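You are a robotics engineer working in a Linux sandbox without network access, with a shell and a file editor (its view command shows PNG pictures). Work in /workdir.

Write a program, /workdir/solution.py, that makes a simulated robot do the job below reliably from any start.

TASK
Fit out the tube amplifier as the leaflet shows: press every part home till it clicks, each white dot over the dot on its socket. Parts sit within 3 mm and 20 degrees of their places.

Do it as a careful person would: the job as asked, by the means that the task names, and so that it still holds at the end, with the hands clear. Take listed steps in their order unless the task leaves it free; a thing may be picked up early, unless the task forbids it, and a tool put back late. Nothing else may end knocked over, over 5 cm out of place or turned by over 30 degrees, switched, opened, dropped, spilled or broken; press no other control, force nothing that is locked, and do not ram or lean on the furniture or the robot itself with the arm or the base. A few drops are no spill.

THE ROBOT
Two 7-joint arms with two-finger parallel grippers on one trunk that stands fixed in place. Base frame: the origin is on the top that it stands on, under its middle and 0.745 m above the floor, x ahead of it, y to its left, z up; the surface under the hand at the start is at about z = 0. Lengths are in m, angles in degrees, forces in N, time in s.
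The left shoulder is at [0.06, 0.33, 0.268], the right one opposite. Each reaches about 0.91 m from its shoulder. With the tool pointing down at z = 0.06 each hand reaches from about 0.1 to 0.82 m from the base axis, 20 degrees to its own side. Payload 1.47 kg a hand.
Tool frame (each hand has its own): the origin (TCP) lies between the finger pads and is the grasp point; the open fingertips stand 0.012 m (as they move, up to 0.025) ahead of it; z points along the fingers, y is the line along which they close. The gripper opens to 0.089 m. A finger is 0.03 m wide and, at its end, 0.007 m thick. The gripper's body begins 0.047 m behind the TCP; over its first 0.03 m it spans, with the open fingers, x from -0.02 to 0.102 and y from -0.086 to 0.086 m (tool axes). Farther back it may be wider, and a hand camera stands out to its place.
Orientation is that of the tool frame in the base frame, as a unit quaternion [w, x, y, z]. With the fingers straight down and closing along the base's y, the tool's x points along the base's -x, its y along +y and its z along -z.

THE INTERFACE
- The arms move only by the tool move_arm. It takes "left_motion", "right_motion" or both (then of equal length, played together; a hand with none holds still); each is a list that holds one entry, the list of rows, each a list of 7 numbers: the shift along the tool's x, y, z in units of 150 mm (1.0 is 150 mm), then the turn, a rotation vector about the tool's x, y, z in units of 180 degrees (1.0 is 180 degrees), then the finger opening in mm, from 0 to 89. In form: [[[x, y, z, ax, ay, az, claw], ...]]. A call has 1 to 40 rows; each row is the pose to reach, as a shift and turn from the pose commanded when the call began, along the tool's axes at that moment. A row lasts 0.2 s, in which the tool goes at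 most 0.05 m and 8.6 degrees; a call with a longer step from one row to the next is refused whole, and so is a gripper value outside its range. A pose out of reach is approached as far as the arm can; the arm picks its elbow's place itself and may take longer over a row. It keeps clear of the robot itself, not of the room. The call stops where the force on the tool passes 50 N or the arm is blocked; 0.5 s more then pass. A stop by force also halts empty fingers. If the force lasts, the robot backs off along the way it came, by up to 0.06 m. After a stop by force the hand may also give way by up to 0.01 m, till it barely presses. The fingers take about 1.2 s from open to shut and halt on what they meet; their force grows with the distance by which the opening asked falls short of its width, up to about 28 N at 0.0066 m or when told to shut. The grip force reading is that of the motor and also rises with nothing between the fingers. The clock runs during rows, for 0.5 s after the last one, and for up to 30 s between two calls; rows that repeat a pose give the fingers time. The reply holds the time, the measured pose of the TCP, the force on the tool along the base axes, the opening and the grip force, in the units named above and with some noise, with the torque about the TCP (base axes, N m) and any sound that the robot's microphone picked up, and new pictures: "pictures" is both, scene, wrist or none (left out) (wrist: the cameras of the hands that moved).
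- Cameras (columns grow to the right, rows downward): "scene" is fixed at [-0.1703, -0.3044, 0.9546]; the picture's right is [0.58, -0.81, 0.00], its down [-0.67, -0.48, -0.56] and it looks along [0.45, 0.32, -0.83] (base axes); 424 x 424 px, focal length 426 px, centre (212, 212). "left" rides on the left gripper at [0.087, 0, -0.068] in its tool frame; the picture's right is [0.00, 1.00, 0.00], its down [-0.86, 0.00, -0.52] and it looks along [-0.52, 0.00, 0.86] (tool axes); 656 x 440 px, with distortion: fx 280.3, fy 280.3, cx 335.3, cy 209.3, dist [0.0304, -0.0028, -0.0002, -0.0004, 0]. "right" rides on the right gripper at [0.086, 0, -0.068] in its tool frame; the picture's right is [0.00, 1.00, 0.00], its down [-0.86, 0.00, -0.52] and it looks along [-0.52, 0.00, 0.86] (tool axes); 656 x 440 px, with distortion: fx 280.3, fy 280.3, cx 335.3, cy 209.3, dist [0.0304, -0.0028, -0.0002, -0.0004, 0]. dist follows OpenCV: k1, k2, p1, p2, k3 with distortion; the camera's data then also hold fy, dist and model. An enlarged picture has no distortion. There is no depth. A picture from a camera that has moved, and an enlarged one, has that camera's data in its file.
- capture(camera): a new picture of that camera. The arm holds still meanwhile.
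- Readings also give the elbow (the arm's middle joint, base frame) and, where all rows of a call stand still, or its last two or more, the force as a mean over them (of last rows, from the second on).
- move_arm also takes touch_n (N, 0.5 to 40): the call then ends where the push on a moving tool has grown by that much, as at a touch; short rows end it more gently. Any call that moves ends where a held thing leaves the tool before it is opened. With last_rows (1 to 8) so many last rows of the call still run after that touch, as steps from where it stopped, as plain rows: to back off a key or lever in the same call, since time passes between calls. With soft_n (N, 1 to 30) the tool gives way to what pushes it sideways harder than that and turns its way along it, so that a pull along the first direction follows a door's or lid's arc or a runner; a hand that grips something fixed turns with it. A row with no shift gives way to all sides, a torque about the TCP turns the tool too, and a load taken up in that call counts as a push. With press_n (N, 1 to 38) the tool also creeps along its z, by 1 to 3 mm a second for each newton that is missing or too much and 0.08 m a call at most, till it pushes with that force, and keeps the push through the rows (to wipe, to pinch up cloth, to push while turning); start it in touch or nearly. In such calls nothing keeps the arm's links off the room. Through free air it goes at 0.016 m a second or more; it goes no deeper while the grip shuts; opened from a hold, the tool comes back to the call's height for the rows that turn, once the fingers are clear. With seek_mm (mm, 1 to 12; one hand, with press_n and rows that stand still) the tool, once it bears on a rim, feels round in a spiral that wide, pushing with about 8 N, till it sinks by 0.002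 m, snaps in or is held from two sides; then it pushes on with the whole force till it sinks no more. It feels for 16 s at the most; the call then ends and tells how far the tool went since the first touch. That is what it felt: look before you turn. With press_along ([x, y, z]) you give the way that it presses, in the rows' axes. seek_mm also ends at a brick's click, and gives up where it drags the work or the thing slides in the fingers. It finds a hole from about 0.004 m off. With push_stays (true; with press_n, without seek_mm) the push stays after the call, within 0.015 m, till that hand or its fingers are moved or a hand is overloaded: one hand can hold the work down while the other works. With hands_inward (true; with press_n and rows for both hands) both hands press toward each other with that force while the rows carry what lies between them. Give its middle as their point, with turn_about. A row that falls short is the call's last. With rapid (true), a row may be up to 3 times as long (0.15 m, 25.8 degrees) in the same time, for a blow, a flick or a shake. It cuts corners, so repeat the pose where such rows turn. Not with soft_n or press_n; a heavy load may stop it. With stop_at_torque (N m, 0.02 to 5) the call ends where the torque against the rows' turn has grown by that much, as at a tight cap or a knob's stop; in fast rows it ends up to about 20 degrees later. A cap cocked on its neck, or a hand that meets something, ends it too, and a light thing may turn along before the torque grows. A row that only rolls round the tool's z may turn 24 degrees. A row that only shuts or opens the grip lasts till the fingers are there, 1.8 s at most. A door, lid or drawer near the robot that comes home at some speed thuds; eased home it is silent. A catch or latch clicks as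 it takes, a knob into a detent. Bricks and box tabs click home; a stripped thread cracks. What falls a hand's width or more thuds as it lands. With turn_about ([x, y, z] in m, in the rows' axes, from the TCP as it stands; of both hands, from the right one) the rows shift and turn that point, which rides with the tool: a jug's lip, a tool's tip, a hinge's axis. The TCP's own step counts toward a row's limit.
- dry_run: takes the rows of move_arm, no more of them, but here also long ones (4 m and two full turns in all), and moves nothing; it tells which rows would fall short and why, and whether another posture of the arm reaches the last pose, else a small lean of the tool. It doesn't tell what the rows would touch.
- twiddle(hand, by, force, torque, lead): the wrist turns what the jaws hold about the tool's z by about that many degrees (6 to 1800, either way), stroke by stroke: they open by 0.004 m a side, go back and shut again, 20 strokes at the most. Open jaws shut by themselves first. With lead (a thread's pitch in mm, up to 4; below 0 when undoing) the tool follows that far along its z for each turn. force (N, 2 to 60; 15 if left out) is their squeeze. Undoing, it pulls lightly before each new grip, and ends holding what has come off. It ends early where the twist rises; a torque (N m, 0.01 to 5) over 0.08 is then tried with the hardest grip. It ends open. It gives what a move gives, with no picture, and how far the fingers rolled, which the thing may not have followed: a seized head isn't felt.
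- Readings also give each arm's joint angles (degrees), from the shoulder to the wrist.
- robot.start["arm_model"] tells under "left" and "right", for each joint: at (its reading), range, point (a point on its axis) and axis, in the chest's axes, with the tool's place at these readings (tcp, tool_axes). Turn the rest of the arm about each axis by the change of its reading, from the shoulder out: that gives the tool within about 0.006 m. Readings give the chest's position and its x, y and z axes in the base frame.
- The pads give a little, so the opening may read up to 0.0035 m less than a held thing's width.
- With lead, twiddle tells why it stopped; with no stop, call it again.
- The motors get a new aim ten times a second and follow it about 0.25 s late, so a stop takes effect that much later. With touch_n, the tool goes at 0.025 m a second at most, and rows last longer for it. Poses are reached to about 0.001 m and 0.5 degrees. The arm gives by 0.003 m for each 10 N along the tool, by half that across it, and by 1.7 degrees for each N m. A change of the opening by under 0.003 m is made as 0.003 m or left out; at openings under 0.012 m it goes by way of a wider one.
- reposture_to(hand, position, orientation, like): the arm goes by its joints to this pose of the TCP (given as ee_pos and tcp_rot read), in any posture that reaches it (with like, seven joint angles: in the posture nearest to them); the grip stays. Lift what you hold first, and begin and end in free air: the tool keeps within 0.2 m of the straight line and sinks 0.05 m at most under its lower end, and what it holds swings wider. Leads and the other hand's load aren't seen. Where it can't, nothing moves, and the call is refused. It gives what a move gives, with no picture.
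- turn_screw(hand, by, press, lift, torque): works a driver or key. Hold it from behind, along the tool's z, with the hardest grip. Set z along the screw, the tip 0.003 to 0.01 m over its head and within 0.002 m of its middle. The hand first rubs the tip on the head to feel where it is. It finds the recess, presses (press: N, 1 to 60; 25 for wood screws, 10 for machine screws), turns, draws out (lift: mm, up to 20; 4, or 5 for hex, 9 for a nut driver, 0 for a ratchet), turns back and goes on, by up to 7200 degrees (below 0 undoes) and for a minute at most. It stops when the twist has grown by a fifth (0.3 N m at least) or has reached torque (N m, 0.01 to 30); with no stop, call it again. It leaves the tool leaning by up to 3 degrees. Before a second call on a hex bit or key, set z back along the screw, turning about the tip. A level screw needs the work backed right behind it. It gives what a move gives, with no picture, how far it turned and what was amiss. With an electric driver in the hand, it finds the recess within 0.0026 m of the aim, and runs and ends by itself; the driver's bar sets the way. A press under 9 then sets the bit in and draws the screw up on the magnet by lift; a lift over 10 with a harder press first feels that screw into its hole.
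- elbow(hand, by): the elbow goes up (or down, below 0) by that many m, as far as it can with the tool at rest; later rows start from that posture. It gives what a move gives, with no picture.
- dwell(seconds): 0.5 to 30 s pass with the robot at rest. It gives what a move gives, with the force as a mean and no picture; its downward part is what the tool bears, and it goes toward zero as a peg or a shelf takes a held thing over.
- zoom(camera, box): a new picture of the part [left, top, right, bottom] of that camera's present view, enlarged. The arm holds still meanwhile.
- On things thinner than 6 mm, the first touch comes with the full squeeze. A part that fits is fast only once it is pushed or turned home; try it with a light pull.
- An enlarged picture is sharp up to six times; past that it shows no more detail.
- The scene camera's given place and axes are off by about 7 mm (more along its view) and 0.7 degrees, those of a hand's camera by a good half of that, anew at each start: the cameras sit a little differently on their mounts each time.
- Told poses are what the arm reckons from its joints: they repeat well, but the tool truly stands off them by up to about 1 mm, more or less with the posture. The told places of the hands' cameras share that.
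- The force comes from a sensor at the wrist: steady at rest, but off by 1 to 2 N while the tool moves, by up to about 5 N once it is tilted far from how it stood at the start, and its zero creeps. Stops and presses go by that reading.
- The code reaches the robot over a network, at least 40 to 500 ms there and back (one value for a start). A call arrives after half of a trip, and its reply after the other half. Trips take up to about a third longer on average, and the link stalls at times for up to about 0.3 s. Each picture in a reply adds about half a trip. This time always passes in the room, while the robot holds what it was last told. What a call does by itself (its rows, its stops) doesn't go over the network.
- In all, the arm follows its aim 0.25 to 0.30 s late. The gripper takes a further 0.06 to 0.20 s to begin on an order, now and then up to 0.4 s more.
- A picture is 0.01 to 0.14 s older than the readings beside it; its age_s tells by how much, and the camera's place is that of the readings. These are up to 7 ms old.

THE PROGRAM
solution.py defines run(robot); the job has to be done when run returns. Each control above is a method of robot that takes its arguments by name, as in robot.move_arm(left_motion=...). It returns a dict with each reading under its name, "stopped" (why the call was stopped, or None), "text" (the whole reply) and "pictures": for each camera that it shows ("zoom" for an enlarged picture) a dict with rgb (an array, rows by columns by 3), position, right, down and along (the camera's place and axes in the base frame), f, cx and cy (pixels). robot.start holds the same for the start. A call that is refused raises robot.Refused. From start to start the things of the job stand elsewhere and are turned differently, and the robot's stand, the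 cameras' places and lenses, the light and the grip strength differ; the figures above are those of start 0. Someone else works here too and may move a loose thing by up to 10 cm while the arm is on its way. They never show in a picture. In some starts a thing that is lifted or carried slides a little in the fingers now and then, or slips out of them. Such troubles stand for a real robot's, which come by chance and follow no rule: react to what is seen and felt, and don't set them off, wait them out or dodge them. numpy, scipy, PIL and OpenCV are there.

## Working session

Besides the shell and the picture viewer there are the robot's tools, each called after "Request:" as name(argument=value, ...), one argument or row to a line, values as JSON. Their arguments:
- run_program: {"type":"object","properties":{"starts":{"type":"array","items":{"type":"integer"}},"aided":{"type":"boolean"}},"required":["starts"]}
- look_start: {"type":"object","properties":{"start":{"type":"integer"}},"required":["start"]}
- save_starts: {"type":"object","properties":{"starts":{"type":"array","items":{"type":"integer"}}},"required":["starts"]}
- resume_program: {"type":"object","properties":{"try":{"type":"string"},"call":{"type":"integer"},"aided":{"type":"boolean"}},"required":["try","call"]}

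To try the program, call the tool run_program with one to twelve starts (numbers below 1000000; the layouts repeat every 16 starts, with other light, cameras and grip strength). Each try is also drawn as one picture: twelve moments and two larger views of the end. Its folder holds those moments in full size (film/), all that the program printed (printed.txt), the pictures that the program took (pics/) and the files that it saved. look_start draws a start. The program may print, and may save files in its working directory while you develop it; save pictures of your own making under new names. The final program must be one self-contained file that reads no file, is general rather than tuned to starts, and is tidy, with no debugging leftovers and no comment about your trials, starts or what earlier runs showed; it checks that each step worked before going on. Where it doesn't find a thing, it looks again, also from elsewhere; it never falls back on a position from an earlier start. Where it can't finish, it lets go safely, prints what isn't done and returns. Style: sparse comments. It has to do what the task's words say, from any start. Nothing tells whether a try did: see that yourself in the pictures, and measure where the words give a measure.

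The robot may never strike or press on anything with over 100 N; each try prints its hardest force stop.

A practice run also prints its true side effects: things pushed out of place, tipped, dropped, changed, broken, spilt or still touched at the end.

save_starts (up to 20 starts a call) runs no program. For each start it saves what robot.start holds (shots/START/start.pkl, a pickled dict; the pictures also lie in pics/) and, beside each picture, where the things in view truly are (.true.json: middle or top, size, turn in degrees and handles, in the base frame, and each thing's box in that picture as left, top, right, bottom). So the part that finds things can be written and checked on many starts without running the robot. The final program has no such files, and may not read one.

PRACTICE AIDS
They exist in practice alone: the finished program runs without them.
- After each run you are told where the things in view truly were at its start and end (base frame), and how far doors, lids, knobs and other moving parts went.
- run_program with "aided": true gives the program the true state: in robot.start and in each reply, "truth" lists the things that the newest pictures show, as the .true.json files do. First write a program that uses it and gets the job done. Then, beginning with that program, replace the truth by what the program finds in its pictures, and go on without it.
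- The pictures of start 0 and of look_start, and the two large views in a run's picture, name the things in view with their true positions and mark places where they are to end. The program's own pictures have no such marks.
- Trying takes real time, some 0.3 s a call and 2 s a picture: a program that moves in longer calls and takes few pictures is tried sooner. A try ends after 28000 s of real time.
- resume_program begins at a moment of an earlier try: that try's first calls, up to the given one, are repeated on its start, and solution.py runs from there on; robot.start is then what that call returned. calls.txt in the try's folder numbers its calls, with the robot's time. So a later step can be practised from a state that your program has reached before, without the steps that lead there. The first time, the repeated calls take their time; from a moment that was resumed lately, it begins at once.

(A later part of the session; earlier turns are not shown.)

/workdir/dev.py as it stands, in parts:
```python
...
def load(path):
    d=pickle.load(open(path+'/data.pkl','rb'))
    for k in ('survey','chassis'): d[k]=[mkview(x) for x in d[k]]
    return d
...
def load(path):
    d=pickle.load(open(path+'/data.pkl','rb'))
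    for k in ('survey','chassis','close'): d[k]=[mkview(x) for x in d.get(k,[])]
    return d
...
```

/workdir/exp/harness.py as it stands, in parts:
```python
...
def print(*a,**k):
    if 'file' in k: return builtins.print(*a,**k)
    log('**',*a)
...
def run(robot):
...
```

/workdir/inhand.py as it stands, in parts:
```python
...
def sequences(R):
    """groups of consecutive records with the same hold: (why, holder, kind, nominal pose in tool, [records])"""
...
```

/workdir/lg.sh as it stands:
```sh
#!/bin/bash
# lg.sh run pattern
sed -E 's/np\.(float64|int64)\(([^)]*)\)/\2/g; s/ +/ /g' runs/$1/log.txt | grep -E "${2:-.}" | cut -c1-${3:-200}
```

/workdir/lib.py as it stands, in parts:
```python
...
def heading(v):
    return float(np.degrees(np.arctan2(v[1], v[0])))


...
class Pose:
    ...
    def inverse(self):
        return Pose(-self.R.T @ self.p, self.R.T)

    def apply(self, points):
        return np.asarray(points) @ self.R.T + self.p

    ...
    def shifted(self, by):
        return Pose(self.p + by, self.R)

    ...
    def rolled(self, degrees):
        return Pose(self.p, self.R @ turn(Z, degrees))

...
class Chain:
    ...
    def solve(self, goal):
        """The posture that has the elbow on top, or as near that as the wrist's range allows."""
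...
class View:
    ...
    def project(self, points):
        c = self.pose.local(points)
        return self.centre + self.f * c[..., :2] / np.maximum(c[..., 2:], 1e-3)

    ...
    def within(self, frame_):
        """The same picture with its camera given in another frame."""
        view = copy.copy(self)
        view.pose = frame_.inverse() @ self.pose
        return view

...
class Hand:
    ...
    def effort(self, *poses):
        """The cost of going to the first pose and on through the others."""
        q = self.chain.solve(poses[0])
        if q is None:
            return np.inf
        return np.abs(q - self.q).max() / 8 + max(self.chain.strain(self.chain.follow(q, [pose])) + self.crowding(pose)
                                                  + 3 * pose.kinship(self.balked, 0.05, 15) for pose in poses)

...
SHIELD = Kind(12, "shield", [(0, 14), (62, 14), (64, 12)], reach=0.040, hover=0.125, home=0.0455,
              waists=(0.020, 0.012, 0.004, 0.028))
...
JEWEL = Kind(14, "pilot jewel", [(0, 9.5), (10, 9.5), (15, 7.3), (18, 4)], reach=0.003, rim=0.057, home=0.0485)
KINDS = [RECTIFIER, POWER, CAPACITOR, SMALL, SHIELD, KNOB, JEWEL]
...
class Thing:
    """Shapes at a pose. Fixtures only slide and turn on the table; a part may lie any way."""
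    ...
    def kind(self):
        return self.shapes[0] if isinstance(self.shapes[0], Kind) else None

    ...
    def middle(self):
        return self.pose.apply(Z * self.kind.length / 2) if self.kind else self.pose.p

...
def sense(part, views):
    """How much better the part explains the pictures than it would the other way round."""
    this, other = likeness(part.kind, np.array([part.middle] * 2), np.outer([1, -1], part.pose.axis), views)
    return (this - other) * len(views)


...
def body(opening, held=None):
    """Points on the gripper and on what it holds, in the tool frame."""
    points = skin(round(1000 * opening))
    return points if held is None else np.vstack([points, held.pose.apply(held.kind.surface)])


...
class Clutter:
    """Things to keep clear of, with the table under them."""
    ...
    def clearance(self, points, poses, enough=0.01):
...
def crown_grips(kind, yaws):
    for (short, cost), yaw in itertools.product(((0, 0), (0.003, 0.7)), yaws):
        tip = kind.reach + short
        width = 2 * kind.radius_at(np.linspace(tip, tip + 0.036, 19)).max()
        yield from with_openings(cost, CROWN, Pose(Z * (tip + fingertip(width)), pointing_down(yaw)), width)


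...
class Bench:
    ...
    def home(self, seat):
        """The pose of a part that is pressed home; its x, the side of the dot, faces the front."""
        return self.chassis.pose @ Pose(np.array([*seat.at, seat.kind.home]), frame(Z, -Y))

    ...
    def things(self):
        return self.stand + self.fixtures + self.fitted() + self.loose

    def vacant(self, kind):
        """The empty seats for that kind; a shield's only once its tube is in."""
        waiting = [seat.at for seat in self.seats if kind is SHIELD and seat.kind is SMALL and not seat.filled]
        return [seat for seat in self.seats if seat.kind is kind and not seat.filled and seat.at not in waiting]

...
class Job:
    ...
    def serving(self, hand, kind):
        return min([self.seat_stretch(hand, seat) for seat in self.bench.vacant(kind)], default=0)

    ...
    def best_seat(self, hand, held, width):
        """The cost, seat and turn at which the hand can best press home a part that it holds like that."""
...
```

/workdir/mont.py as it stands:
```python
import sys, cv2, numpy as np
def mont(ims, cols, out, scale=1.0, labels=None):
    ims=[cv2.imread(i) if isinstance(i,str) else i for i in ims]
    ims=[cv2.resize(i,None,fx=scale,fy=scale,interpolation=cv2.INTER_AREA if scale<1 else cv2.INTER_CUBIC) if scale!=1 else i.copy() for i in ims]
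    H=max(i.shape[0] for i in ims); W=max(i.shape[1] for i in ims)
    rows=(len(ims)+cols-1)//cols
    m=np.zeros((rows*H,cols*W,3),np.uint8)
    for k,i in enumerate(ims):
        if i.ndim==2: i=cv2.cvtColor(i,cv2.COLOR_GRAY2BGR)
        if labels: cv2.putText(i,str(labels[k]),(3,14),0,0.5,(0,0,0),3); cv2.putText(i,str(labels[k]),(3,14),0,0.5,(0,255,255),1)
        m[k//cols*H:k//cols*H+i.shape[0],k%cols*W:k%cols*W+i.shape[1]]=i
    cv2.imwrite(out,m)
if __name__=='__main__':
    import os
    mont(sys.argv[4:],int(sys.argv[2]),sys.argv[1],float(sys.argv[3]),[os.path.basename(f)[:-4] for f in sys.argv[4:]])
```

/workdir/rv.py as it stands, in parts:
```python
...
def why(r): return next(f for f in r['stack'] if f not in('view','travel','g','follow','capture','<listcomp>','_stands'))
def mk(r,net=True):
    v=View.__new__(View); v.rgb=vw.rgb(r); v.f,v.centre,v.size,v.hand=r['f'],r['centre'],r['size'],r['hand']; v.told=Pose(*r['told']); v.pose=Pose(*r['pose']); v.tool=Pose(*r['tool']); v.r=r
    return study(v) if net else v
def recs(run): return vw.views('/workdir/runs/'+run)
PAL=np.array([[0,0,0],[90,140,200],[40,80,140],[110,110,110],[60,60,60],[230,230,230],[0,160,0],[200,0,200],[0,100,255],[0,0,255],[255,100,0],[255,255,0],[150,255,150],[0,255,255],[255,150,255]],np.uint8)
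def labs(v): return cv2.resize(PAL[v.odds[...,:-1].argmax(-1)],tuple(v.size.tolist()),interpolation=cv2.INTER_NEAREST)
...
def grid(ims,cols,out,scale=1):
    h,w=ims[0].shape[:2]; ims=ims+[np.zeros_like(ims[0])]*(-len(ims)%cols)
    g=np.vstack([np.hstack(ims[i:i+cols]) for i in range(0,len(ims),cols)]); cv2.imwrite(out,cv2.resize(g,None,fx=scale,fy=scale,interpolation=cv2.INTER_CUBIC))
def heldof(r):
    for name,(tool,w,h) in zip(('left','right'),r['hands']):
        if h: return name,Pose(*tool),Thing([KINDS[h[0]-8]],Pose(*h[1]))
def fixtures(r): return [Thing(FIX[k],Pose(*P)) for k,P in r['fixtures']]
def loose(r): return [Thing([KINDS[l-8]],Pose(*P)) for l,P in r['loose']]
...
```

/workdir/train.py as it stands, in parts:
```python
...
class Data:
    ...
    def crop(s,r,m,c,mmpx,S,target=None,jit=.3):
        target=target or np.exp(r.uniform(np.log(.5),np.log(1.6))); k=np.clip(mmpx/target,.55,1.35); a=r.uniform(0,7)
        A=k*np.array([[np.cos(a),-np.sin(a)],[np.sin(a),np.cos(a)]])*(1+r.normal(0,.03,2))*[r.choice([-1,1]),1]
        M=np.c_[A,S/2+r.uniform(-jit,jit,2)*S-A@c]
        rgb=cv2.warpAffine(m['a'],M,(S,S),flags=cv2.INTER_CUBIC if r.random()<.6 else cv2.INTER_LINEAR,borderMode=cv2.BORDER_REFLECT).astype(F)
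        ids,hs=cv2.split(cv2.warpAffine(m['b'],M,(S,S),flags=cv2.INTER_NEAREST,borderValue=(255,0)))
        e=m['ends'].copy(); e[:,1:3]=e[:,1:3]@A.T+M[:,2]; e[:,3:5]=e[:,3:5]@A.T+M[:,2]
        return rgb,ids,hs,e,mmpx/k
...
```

```bash
cd /workdir; export OMP_NUM_THREADS=1; cat >> rv.py <<'E'
def jobof(r,start=0):
    class Rb: Refused=KeyboardInterrupt
    rb=Rb(); rb.start=pickle.load(open(f'/workdir/shots/{start%16}/start.pkl','rb')); J=Job(rb); B=J.bench; B.fixtures=fixtures(r); B.loose=loose(r)
    for s,d in zip(B.seats,r['done']): s.filled=d
    for h,(tool,w,held) in zip(J.hands,r['hands']):
        h.tool=h.aim=Pose(*tool); h.width=w; q=h.chain.solve(h.tool); h.q=h.q if q is None else q
        if held: h.held=Thing([KINDS[held[0]-8]],Pose(*held[1]))
    return J
E
cat > tmp/a.py <<'E'
import sys
sys.path.insert(0,'/workdir')
from inhand import *
for run,n,kind in(('030_start83',883,SHIELD),('030_start87',1168,JEWEL)):
    r=[r for r in recs(run) if r['n']<=n][-1]; J=jobof(r,int(run[-2:])); B=J.bench
    print([(p.kind.name,p.middle.round(3).tolist()) for p in B.loose]); seat=B.vacant(kind)[0]; print(B.home(seat).p*1000)
    held=J.hands[0].held or Thing([kind],next(crown_grips(kind,[0])).tool.inverse()); print(held.pose.p*1000,held.pose.axis); w=2*kind.radius; C=Clutter(B.things())
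    for h in J.hands:
        print(h.name,J.serving(h,kind),J.best_seat(h,held,w)[0])
        for yaw in range(0,360,30):
            goal=B.home(seat).rolled(yaw)@held.pose.inverse(); way=[goal.shifted(Z*up) for up in(.001,.012,.026,.044,.07)]
            print(round(heading(goal.R[:,0])),round(1000*C.clearance(body(w+.008),way),1),round(h.effort(goal,way[-1],goal.shifted(-Z*.015)),1),end=' | ')
        print()
E
python3 tmp/a.py
```

```text
[('pilot jewel', [0.141, 0.42, 0.012]), ('knob', [0.214, -0.072, 0.009]), ('knob', [0.188, -0.267, 0.015]), ('knob', [0.177, -0.19, 0.008]), ('power tube', [0.222, 0.084, 0.102])]
[263.5  61.1  45.5]
[-0.6 -0.  64.9] [ 0.  0. -1.]
left 0.0 inf
8 -4.5 0.1 | 38 -11.4 0.2 | 68 -8.5 0.3 | 98 -12.0 0.3 | 128 -3.5 1.2 | 158 -2.8 0.3 | -172 -4.5 0.3 | -142 -11.3 0.2 | -112 -8.7 0.1 | -82 -11.4 0.1 | -52 -2.7 0.1 | -22 -1.9 0.1 | 
right 0.0 inf
8 -4.5 0.1 | 38 -11.4 0.1 | 68 -8.5 0.2 | 98 -12.0 0.3 | 128 -3.5 0.3 | 158 -2.8 0.4 | -172 -4.5 0.5 | -142 -11.3 0.5 | -112 -8.7 inf | -82 -11.4 0.1 | -52 -2.7 0.1 | -22 -1.9 0.1 | 
[('knob', [0.155, -0.076, 0.069]), ('pilot jewel', [0.393, 0.109, 0.009])]
[ 152.8 -104.4   48.5]
[ 0.  0. 28.] [ 0.  0. -1.]
left 0.0 inf
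-180 -2.7 0.2 | -150 -6.8 0.3 | -120 -9.2 0.8 | -90 -11.3 0.6 | -60 -9.2 0.1 | -30 -6.9 0.1 | 0 -7.5 0.2 | 30 -6.8 0.2 | 60 -9.2 0.3 | 90 -11.3 0.8 | 120 -9.2 0.5 | 150 -6.9 0.3 | 
right 0.08424374323086067 inf
-180 -2.7 0.3 | -150 -6.8 0.3 | -120 -9.2 0.8 | -90 -11.3 0.7 | -60 -9.2 0.6 | -30 -6.9 0.6 | 0 -7.5 0.5 | 30 -6.8 0.4 | 60 -9.2 0.4 | 90 -11.3 0.3 | 120 -9.2 0.3 | 150 -6.9 0.3 | 
```

```bash
cd /workdir; export OMP_NUM_THREADS=1; cat > tmp/a.py <<'E'
import sys
sys.path.insert(0,'/workdir')
from inhand import *
R=recs('030_start88'); ims=[]
def add(v,t):
    u=v.project(t.middle); h=cv2.applyColorMap(cv2.resize(v.odds[...,-1],tuple(v.size.tolist())),cv2.COLORMAP_JET)*(labs(v)==PAL[12]).all(-1)[...,None]; im=np.ascontiguousarray(v.rgb[...,::-1])
    cv2.circle(im,tuple(v.project(t.pose.apply(Z*.075)).astype(int).tolist()),3,(0,255,0),-1)
    ims.extend([crop(im,u,160,160),crop(np.where(h.any(-1,keepdims=True),h,labs(v)//2),u,160,160)])
i=max(i for i,r in enumerate(R) if why(r)=='take' and r['n']<1170); r=R[i]; est=min(loose(r),key=lambda p:np.linalg.norm(p.middle-r['tool'][0])); V=[mk(q) for q in R[i-2:i+1]]; print(r['n'],est.middle,sense(est,V[:2]),sense(est,V))
for v in V: add(v,est)
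S=[s for s in sequences(R) if s[2] is SHIELD and s[0]=='inspect']
for s in S[-6:-4]:
    V=[mk(r).within(heldof(r)[1]) for r in s[4]]; t=Thing([SHIELD],s[3]); print(s[4][0]['n'],sense(t,V))
    for v in V: add(v,t)
grid(ims,6,'tmp/m.png',1.4)
E
python3 tmp/a.py;  ./lg.sh 030_start88 'shield|grip |before' 125 | awk '$1>"[1091" && length($1)==5' | head -12
```

```text
1142 [ 0.2 -0.2  0. ] 0.012226935063617272 -0.21771418953740607
1162 0.19726491160615178
1195 0.2500312894212399
[1098 1454s] ** Setback: the shield does not go into its socket
[1130 1494s] fetch shield
[1145 1522s] grip right waist cost 2.6 lean 15 w 28.0 open 34 F [ 0.8 -0.7 0.6]
[1145 1522s] before true-est [1. 0.5 2.1] tilt 90 89 yaw -32.0 150
[1155 1541s] grip left crown cost 0.0 lean 45 w 28.0 open 44 F [-0.7 -0.2 1.1]
[1155 1541s] before true-est [ 0. -1.6 1.4] tilt 134 45 yaw -88.0 21
[1190 1584s] ** Setback: the shield does not go into its socket
[1223 1622s] ** Setback: the shield does not go into its socket
[1256 1660s] ** Setback: the shield does not go into its socket
[1289 1697s] ** Setback: the shield does not go into its socket
[1322 1736s] ** Setback: the shield does not go into its socket
[1355 1773s] ** Setback: the shield does not go into its socket
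```

View /workdir/tmp/m.png

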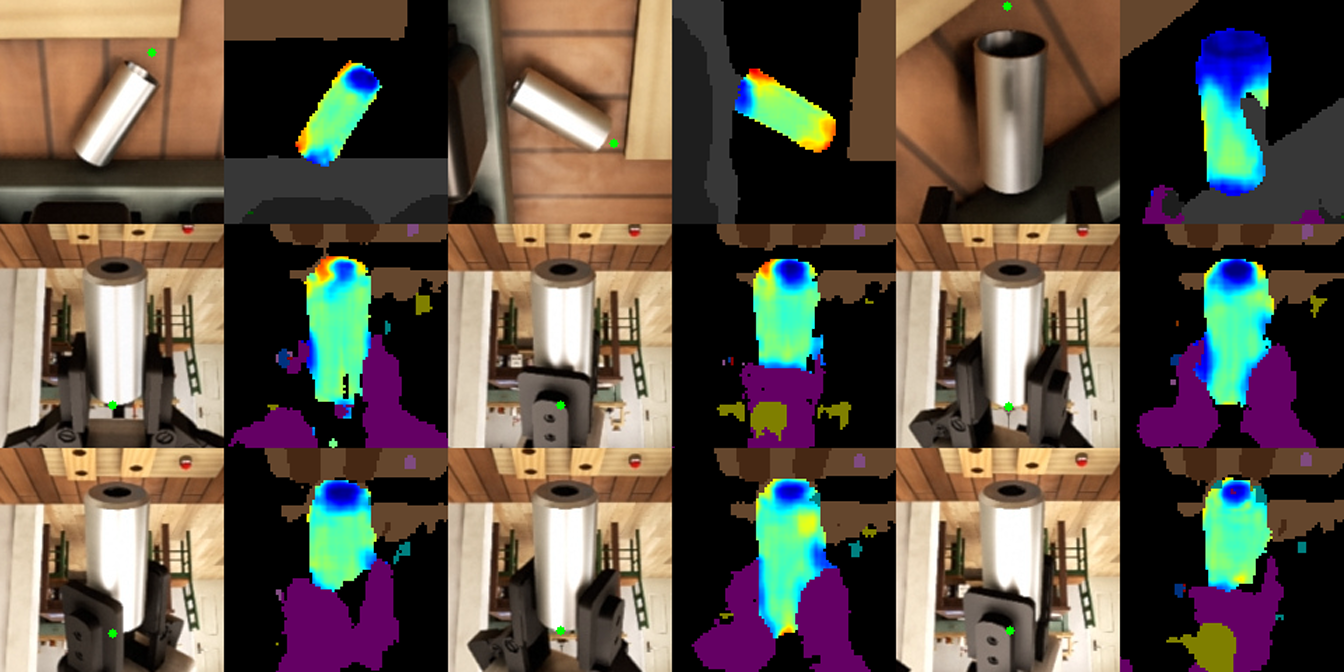

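```bash
cd /workdir && wc -l src/* && df -h . | tail -1 && ls
```

```text
  117 src/a_base.py
  248 src/b_arm.py
  167 src/c_shapes.py
  371 src/d_sight.py
  192 src/e_grips.py
   95 src/f_bench.py
  517 src/g_job.py
 1707 total
/dev/vda        252G  5.4G   76G   7% /
__pycache__
bg.py
build.py
dev.py
ds
ed.py
exp
fake.py
inhand.py
label0.py
label1.py
lg.sh
lib.py
mkds.py
mont.py
pack.py
pics
pushes.py
raster.py
refine.py
runs
rv.py
shots
solution.py
sprites.py
src
start0
tmp
train.py
vw.py
waitfor.sh
```

```bash
cd /workdir && cat src/a_base.py src/b_arm.py
```

```text
"""Fit out the tube amplifier: find the parts, stand them up between the two hands, press them home."""
import base64
import contextlib
import copy
import functools
import itertools
import lzma
import re
from dataclasses import dataclass, field, replace

import cv2
import numpy as np
from scipy.linalg import block_diag
from scipy.spatial import ConvexHull
from scipy.spatial.transform import Rotation

X, Y, Z = np.eye(3)
DOWN = np.diag([-1.0, 1.0, -1.0])
OPEN = 0.089


class Setback(Exception):
    """A step did not work out; the caller looks again and retries."""


class Moved(Setback):
    """Things are no longer where they were seen; the whole table has to be looked over."""


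def unit(v):
    v = np.asarray(v, float)
    return v / max(np.linalg.norm(v), 1e-12)


def cross(a, b):
    return np.array([a[1] * b[2] - a[2] * b[1], a[2] * b[0] - a[0] * b[2], a[0] * b[1] - a[1] * b[0]])


def rodrigues(w):
    return cv2.Rodrigues(np.asarray(w, float))[0]


def rotvec(R):
    return Rotation.from_matrix(R).as_rotvec()


def turn(axis, degrees):
    return rodrigues(unit(axis) * np.radians(degrees))


def wrap(degrees):
    return (degrees + 180.0) % 360.0 - 180.0


def heading(v):
    return float(np.degrees(np.arctan2(v[1], v[0])))


def level(degrees):
    return np.array([np.cos(np.radians(degrees)), np.sin(np.radians(degrees)), 0.0])


def angle(a, b):
    return float(np.degrees(np.arccos(np.clip(unit(a) @ unit(b), -1, 1))))


def swing(a, b):
    """Rotation vector of the shortest turn from direction a to direction b."""
    return unit(cross(a, b)) * np.radians(angle(a, b))


def frame(z, x):
    z = unit(z)
    x = unit(x - (x @ z) * z)
    return np.column_stack([x, cross(z, x), z])


def pointing_down(camera_side):
    return frame(-Z, level(camera_side))


@dataclass
class Pose:
    p: np.ndarray = field(default_factory=lambda: np.zeros(3))
    R: np.ndarray = field(default_factory=lambda: np.eye(3))

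    def __matmul__(self, other):
        return Pose(self.p + self.R @ other.p, self.R @ other.R)

    def inverse(self):
        return Pose(-self.R.T @ self.p, self.R.T)

    def apply(self, points):
        return np.asarray(points) @ self.R.T + self.p

    def local(self, points):
        return (np.asarray(points) - self.p) @ self.R

    def shifted(self, by):
        return Pose(self.p + by, self.R)

    def advanced(self, by):
        return self.shifted(by * self.axis)

    def rolled(self, degrees):
        return Pose(self.p, self.R @ turn(Z, degrees))

    def gap(self, other):
        return np.linalg.norm(self.p - other.p), np.degrees(np.linalg.norm(rotvec(self.R.T @ other.R)))

    def kinship(self, poses, distance, degrees):
        """About how many of the poses are much like this one."""
        return sum(np.exp(-(off / distance) ** 2 - (turned / degrees) ** 2) for off, turned in map(self.gap, poses))

    @property
    def axis(self):
        return self.R[:, 2]


# ---------------------------------------------------------------- arms

class Chain:
    """Kinematics of one arm."""

    def __init__(self, model, chest):
        self.chest = chest
        self.at = np.radians(model["at"])
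        self.low, self.high = np.radians(model["range"]).T
        self.points = np.array(model["point"])
        self.axes = np.array([unit(a) for a in model["axis"]])
        self.tool = Pose(np.array(model["tcp"]), np.array(model["tool_axes"]).T)
        self.shoulder = chest.apply(self.points[0])

    def forward(self, q):
        R, p = self.chest.R, self.chest.p
        points, axes = np.empty((7, 3)), np.empty((7, 3))
        for i in range(7):
            points[i], axes[i] = R @ self.points[i] + p, R @ self.axes[i]
            R = R @ rodrigues(self.axes[i] * (q[i] - self.at[i]))
            p = points[i] - R @ self.points[i]
        return Pose(p, R) @ self.tool, points, axes

    def converge(self, q, goal, locked=None):
        """The joint angles near q that put the tool at the goal, or None."""
        for _ in range(25):
            tool, points, axes = self.forward(q)
            error = np.r_[goal.p - tool.p, 0.25 * cv2.Rodrigues(goal.R @ tool.R.T)[0].ravel()]
            if np.abs(error).max() < 0.001:
                return q
            J = np.vstack([np.cross(axes, tool.p - points).T, 0.25 * axes.T]) * (np.arange(7) != locked)
            move = J.T @ np.linalg.solve(J @ J.T + 1e-4 * np.eye(6), error)
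            q = q + move * min(1.0, 0.4 / max(np.abs(move).max(), 1e-9))
        return None

    def solve(self, goal):
        """The posture that has the elbow on top, or as near that as the wrist's range allows."""
        q = np.radians([heading(goal.p - 0.25 * goal.axis - self.shoulder) * self.axes[0, 2], -10, 0, 100, 0, 90, 0])
        tool, _, axes = self.forward(q)
        q[6] = np.radians(heading(tool.R.T @ goal.R[:, 0])) * (axes[6] @ tool.axis)
        q = self.converge(q, goal, locked=2)
        if q is None:
            return None
        wrist = wrap(np.degrees(q[6]))
        q[6] = np.radians(np.clip(wrist, -168, 168))
        return q if abs(wrist) <= 168 else self.converge(q, goal, locked=6)

    def follow(self, q, poses):
        """The posture at the end of a short path that starts from q."""
        for pose in poses:
            q = None if q is None else self.converge(q, pose)
        return q

    def strain(self, q):
        """Grows as a joint nears its end, the elbow straightens or it swings aside."""
        if q is None:
            return np.inf
        room = np.degrees(np.minimum(q - self.low, self.high - q))
        room[3] = min(room[3] * 2, np.degrees(q[3]) - 20)
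        cost = np.sum(np.clip(1 - room / 20, 0, None) ** 2) + q[2] ** 2 + (max(0, 70 - np.degrees(q[3])) / 25) ** 2
        return float(cost) if room.min() > 2 else np.inf


def between(a, b, stride=0.04, twist=8.0):
    """Evenly spaced poses that lead from a to b."""
    step = rotvec(a.R.T @ b.R)
    count = int(np.ceil(max(np.linalg.norm(b.p - a.p) / stride, np.degrees(np.linalg.norm(step)) / twist, 1)))
    return [Pose(a.p + t * (b.p - a.p), a.R @ rodrigues(t * step)) for t in np.arange(1, count + 1) / count]


class View:
    """An undistorted picture with its camera."""

    def __init__(self, picture, hand=None, tool=None):
        self.hand, self.tool = hand, tool
        self.rgb = np.ascontiguousarray(picture["rgb"][:, :, :3])
        self.f = float(picture["f"])
        self.centre = np.array([picture["cx"], picture["cy"]], float) - 0.5
        if "dist" in picture:
            K = np.array([[self.f, 0, self.centre[0]], [0, picture.get("fy", self.f), self.centre[1]], [0, 0, 1]])
            plain = K.copy()
            plain[1, 1] = self.f
            maps = cv2.initUndistortRectifyMap(K, np.asarray(picture["dist"], float), None, plain,
                                               self.rgb.shape[1::-1], cv2.CV_32FC1)
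            self.rgb = cv2.remap(self.rgb, *maps, cv2.INTER_CUBIC, borderMode=cv2.BORDER_REPLICATE)
        self.told = Pose(np.array(picture["position"], float),
                         frame(np.array(picture["along"]), np.array(picture["right"])))
        self.pose = self.told
        self.size = np.array(self.rgb.shape[1::-1])

    def project(self, points):
        c = self.pose.local(points)
        return self.centre + self.f * c[..., :2] / np.maximum(c[..., 2:], 1e-3)

    def rays(self, pixels):
        d = (np.asarray(pixels, float) - self.centre) / self.f
        return np.concatenate([d, np.ones(d.shape[:-1] + (1,))], -1) @ self.pose.R.T

    def within(self, frame_):
        """The same picture with its camera given in another frame."""
        view = copy.copy(self)
        view.pose = frame_.inverse() @ self.pose
        return view

    def inside(self, pixels, margin=0):
        return np.all((pixels >= margin) & (pixels <= self.size - 1 - margin), -1)


class Hand:
    """One arm with its gripper and camera."""

    def __init__(self, robot, name):
        start = robot.start
        self.robot, self.name = robot, name
        self.side = 1 if name == "left" else -1
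        self.chain = Chain(start["arm_model"][name],
                           Pose(np.array(start["chest position"]), np.array(start["chest axes"]).T))
        self.base = self.chain.shoulder * [1, 1, 0]
        self.asked, self.snapped, self.balked = OPEN, False, []
        self.read(start)
        self.aim = self.tool
        self.mount = self.tool.inverse() @ View(start["pictures"][name]).told
        self.trim = Pose()
        self.held = self.grip = None
        self.sure = False

    def read(self, reply):
        w, x, y, z = reply[self.name + "_tcp_rot"]
        self.tool = Pose(np.array(reply[self.name + "_ee_pos"], float), Rotation.from_quat([x, y, z, w]).as_matrix())
        self.q = np.radians(reply[self.name + "_joint angles"])
        self.force = np.array(reply[self.name + "_contact_force"], float)
        self.width = float(reply[self.name + "_grip_width"])
        self.listen(reply)

    def listen(self, reply):
        for sound in re.findall("snap|click|pop", " ".join(re.findall("heard:.*", reply["text"]))):
            self.snapped = sound != "pop"

    def arrive(self, reply, goal):
        """Take in the reply to a move and tell whether the goal was reached."""
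        self.read(reply)
        (off, turned), load = self.tool.gap(goal), np.linalg.norm(self.force)
        arrived = not reply["stopped"] and off < 0.012 + 0.001 * load and turned < 3 + 0.1 * load
        self.aim = goal if arrived else self.tool
        if self.held and ("left the tool" in str(reply["stopped"]) or abs(self.width - self.grip.width) > 0.002):
            self.check_hold()
        return arrived

    def check_hold(self):
        held, self.held = self.held, None
        self.jaws(0)
        if self.width < 0.004:
            raise Moved(f"the {held.kind.name} slipped out of the fingers")
        self.held, self.grip.width = held, self.width

    def move(self, goal, opening=None, stride=0.03, **options):
        """One straight move; tells whether it got to the goal."""
        poses = between(self.aim, goal, max(stride, self.aim.gap(goal)[0] / 38))
        steps = [self.aim.inverse() @ pose for pose in poses + [goal] * (len(poses) > 1)]
        self.asked = self.asked if opening is None else float(np.clip(opening, 0, OPEN))
        rows = [[*map(float, step.p / 0.15), *map(float, rotvec(step.R) / np.pi), 1000 * self.asked] for step in steps]
        return self.arrive(self.robot.move_arm(**{self.name + "_motion": [rows]}, **options), goal)

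    def go(self, goal, opening=None):
        if not self.move(goal, opening) or self.tool.gap(goal)[0] > 0.004:
            self.aim = self.tool
            raise Setback(f"the {self.name} hand stopped short")

    def feel(self, goal, force, stride=0.002):
        """Move straight to the goal or till the push grows by force; tells whether something was met."""
        return not self.move(goal, stride=stride, touch_n=force)

    def bear(self, goal):
        """Creep down to the goal or till a snap, and give the push after each step.

        The arm yields sideways under load, so each step also steers it back over the goal."""
        rest, lead, push = self.force[2], np.zeros(3), 0.0
        for _ in range(40):
            miss = (goal.p - self.tool.p) * [1, 1, 0]
            lead += 0.3 * miss * (push > 3)
            righted = rodrigues(0.7 * rotvec(goal.R @ self.tool.R.T)) @ self.aim.R
            moved = self.move(Pose(self.aim.p + 0.6 * miss + lead - Z * 0.002, righted))
            push = self.force[2] - rest
            yield push
            if self.snapped or not moved or self.tool.p[2] < goal.p[2]:
                return

    def jaws(self, opening):
        self.move(self.aim, opening)

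    def let_go(self, play, away):
        self.held = None
        self.jaws(self.width + play)
        self.move(self.aim.shifted(away), stride=0.015)

    def swing_to(self, goal, posture):
        """Go by the joints; tells whether the robot accepted the way."""
        x, y, z, w = Rotation.from_matrix(goal.R).as_quat().tolist()
        try:
            reply = self.robot.reposture_to(hand=self.name, position=goal.p.tolist(), orientation=[w, x, y, z],
                                            like=np.degrees(posture).tolist())
        except self.robot.Refused:
            return False
        if not self.arrive(reply, goal):
            raise Setback(f"the {self.name} hand stopped on its way")
        return True

    def roll_to(self, wrist):
        """Turn the last joint alone to that angle."""
        posture = np.r_[self.q[:6], np.radians(wrist)]
        tool, _, axes = self.chain.forward(self.q)
        if not self.swing_to(self.aim.rolled((wrist - np.degrees(self.q[6])) * (axes[6] @ tool.axis)), posture):
            raise Setback(f"the {self.name} hand cannot roll here")

    def crowding(self, pose):
        """The cost of having the wrist or the camera near the other arm's shoulder."""
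        spine = pose.apply([[0, 0, -0.06], [0, 0, -0.18], [0, 0, -0.3], [0.065, 0, -0.08]])
        room = np.linalg.norm((spine - self.base * [1, -1, 1])[:, :2], axis=1).min()
        return 5 * (max(0, 0.21 - room) / 0.08) ** 2 if room > 0.12 else np.inf

    def effort(self, *poses):
        """The cost of going to the first pose and on through the others."""
        q = self.chain.solve(poses[0])
        if q is None:
            return np.inf
        return np.abs(q - self.q).max() / 8 + max(self.chain.strain(self.chain.follow(q, [pose])) + self.crowding(pose)
                                                  + 3 * pose.kinship(self.balked, 0.05, 15) for pose in poses)

    def stretch(self, point):
        """The cost of working at that point from above; 8 where the hand cannot."""
        way = (point - self.base)[:2]
        pose = Pose(point, pointing_down(heading(point - self.base * [1, -1, 1])))
        strain = self.chain.strain(self.chain.solve(Pose(point, pointing_down(heading(way)))))
        return min(8.0, strain + self.crowding(pose) + 2 * max(0, np.linalg.norm(way) - 0.45))

    def camera_at(self, eye, target, side):
        """Tool pose that puts the camera at eye, on the given side of the tool, with target clear of the fingers."""
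        sight = frame(target - eye, cross(Z, -level(side)))
        return Pose(np.asarray(eye, float), sight @ turn(X, -12)) @ self.mount.inverse()

    def capture(self):
        reply = self.robot.capture(camera=self.name)
        self.listen(reply)
        view = View(reply["pictures"][self.name], self.name, self.tool)
        view.pose = view.told @ self.trim
        return study(view)
```

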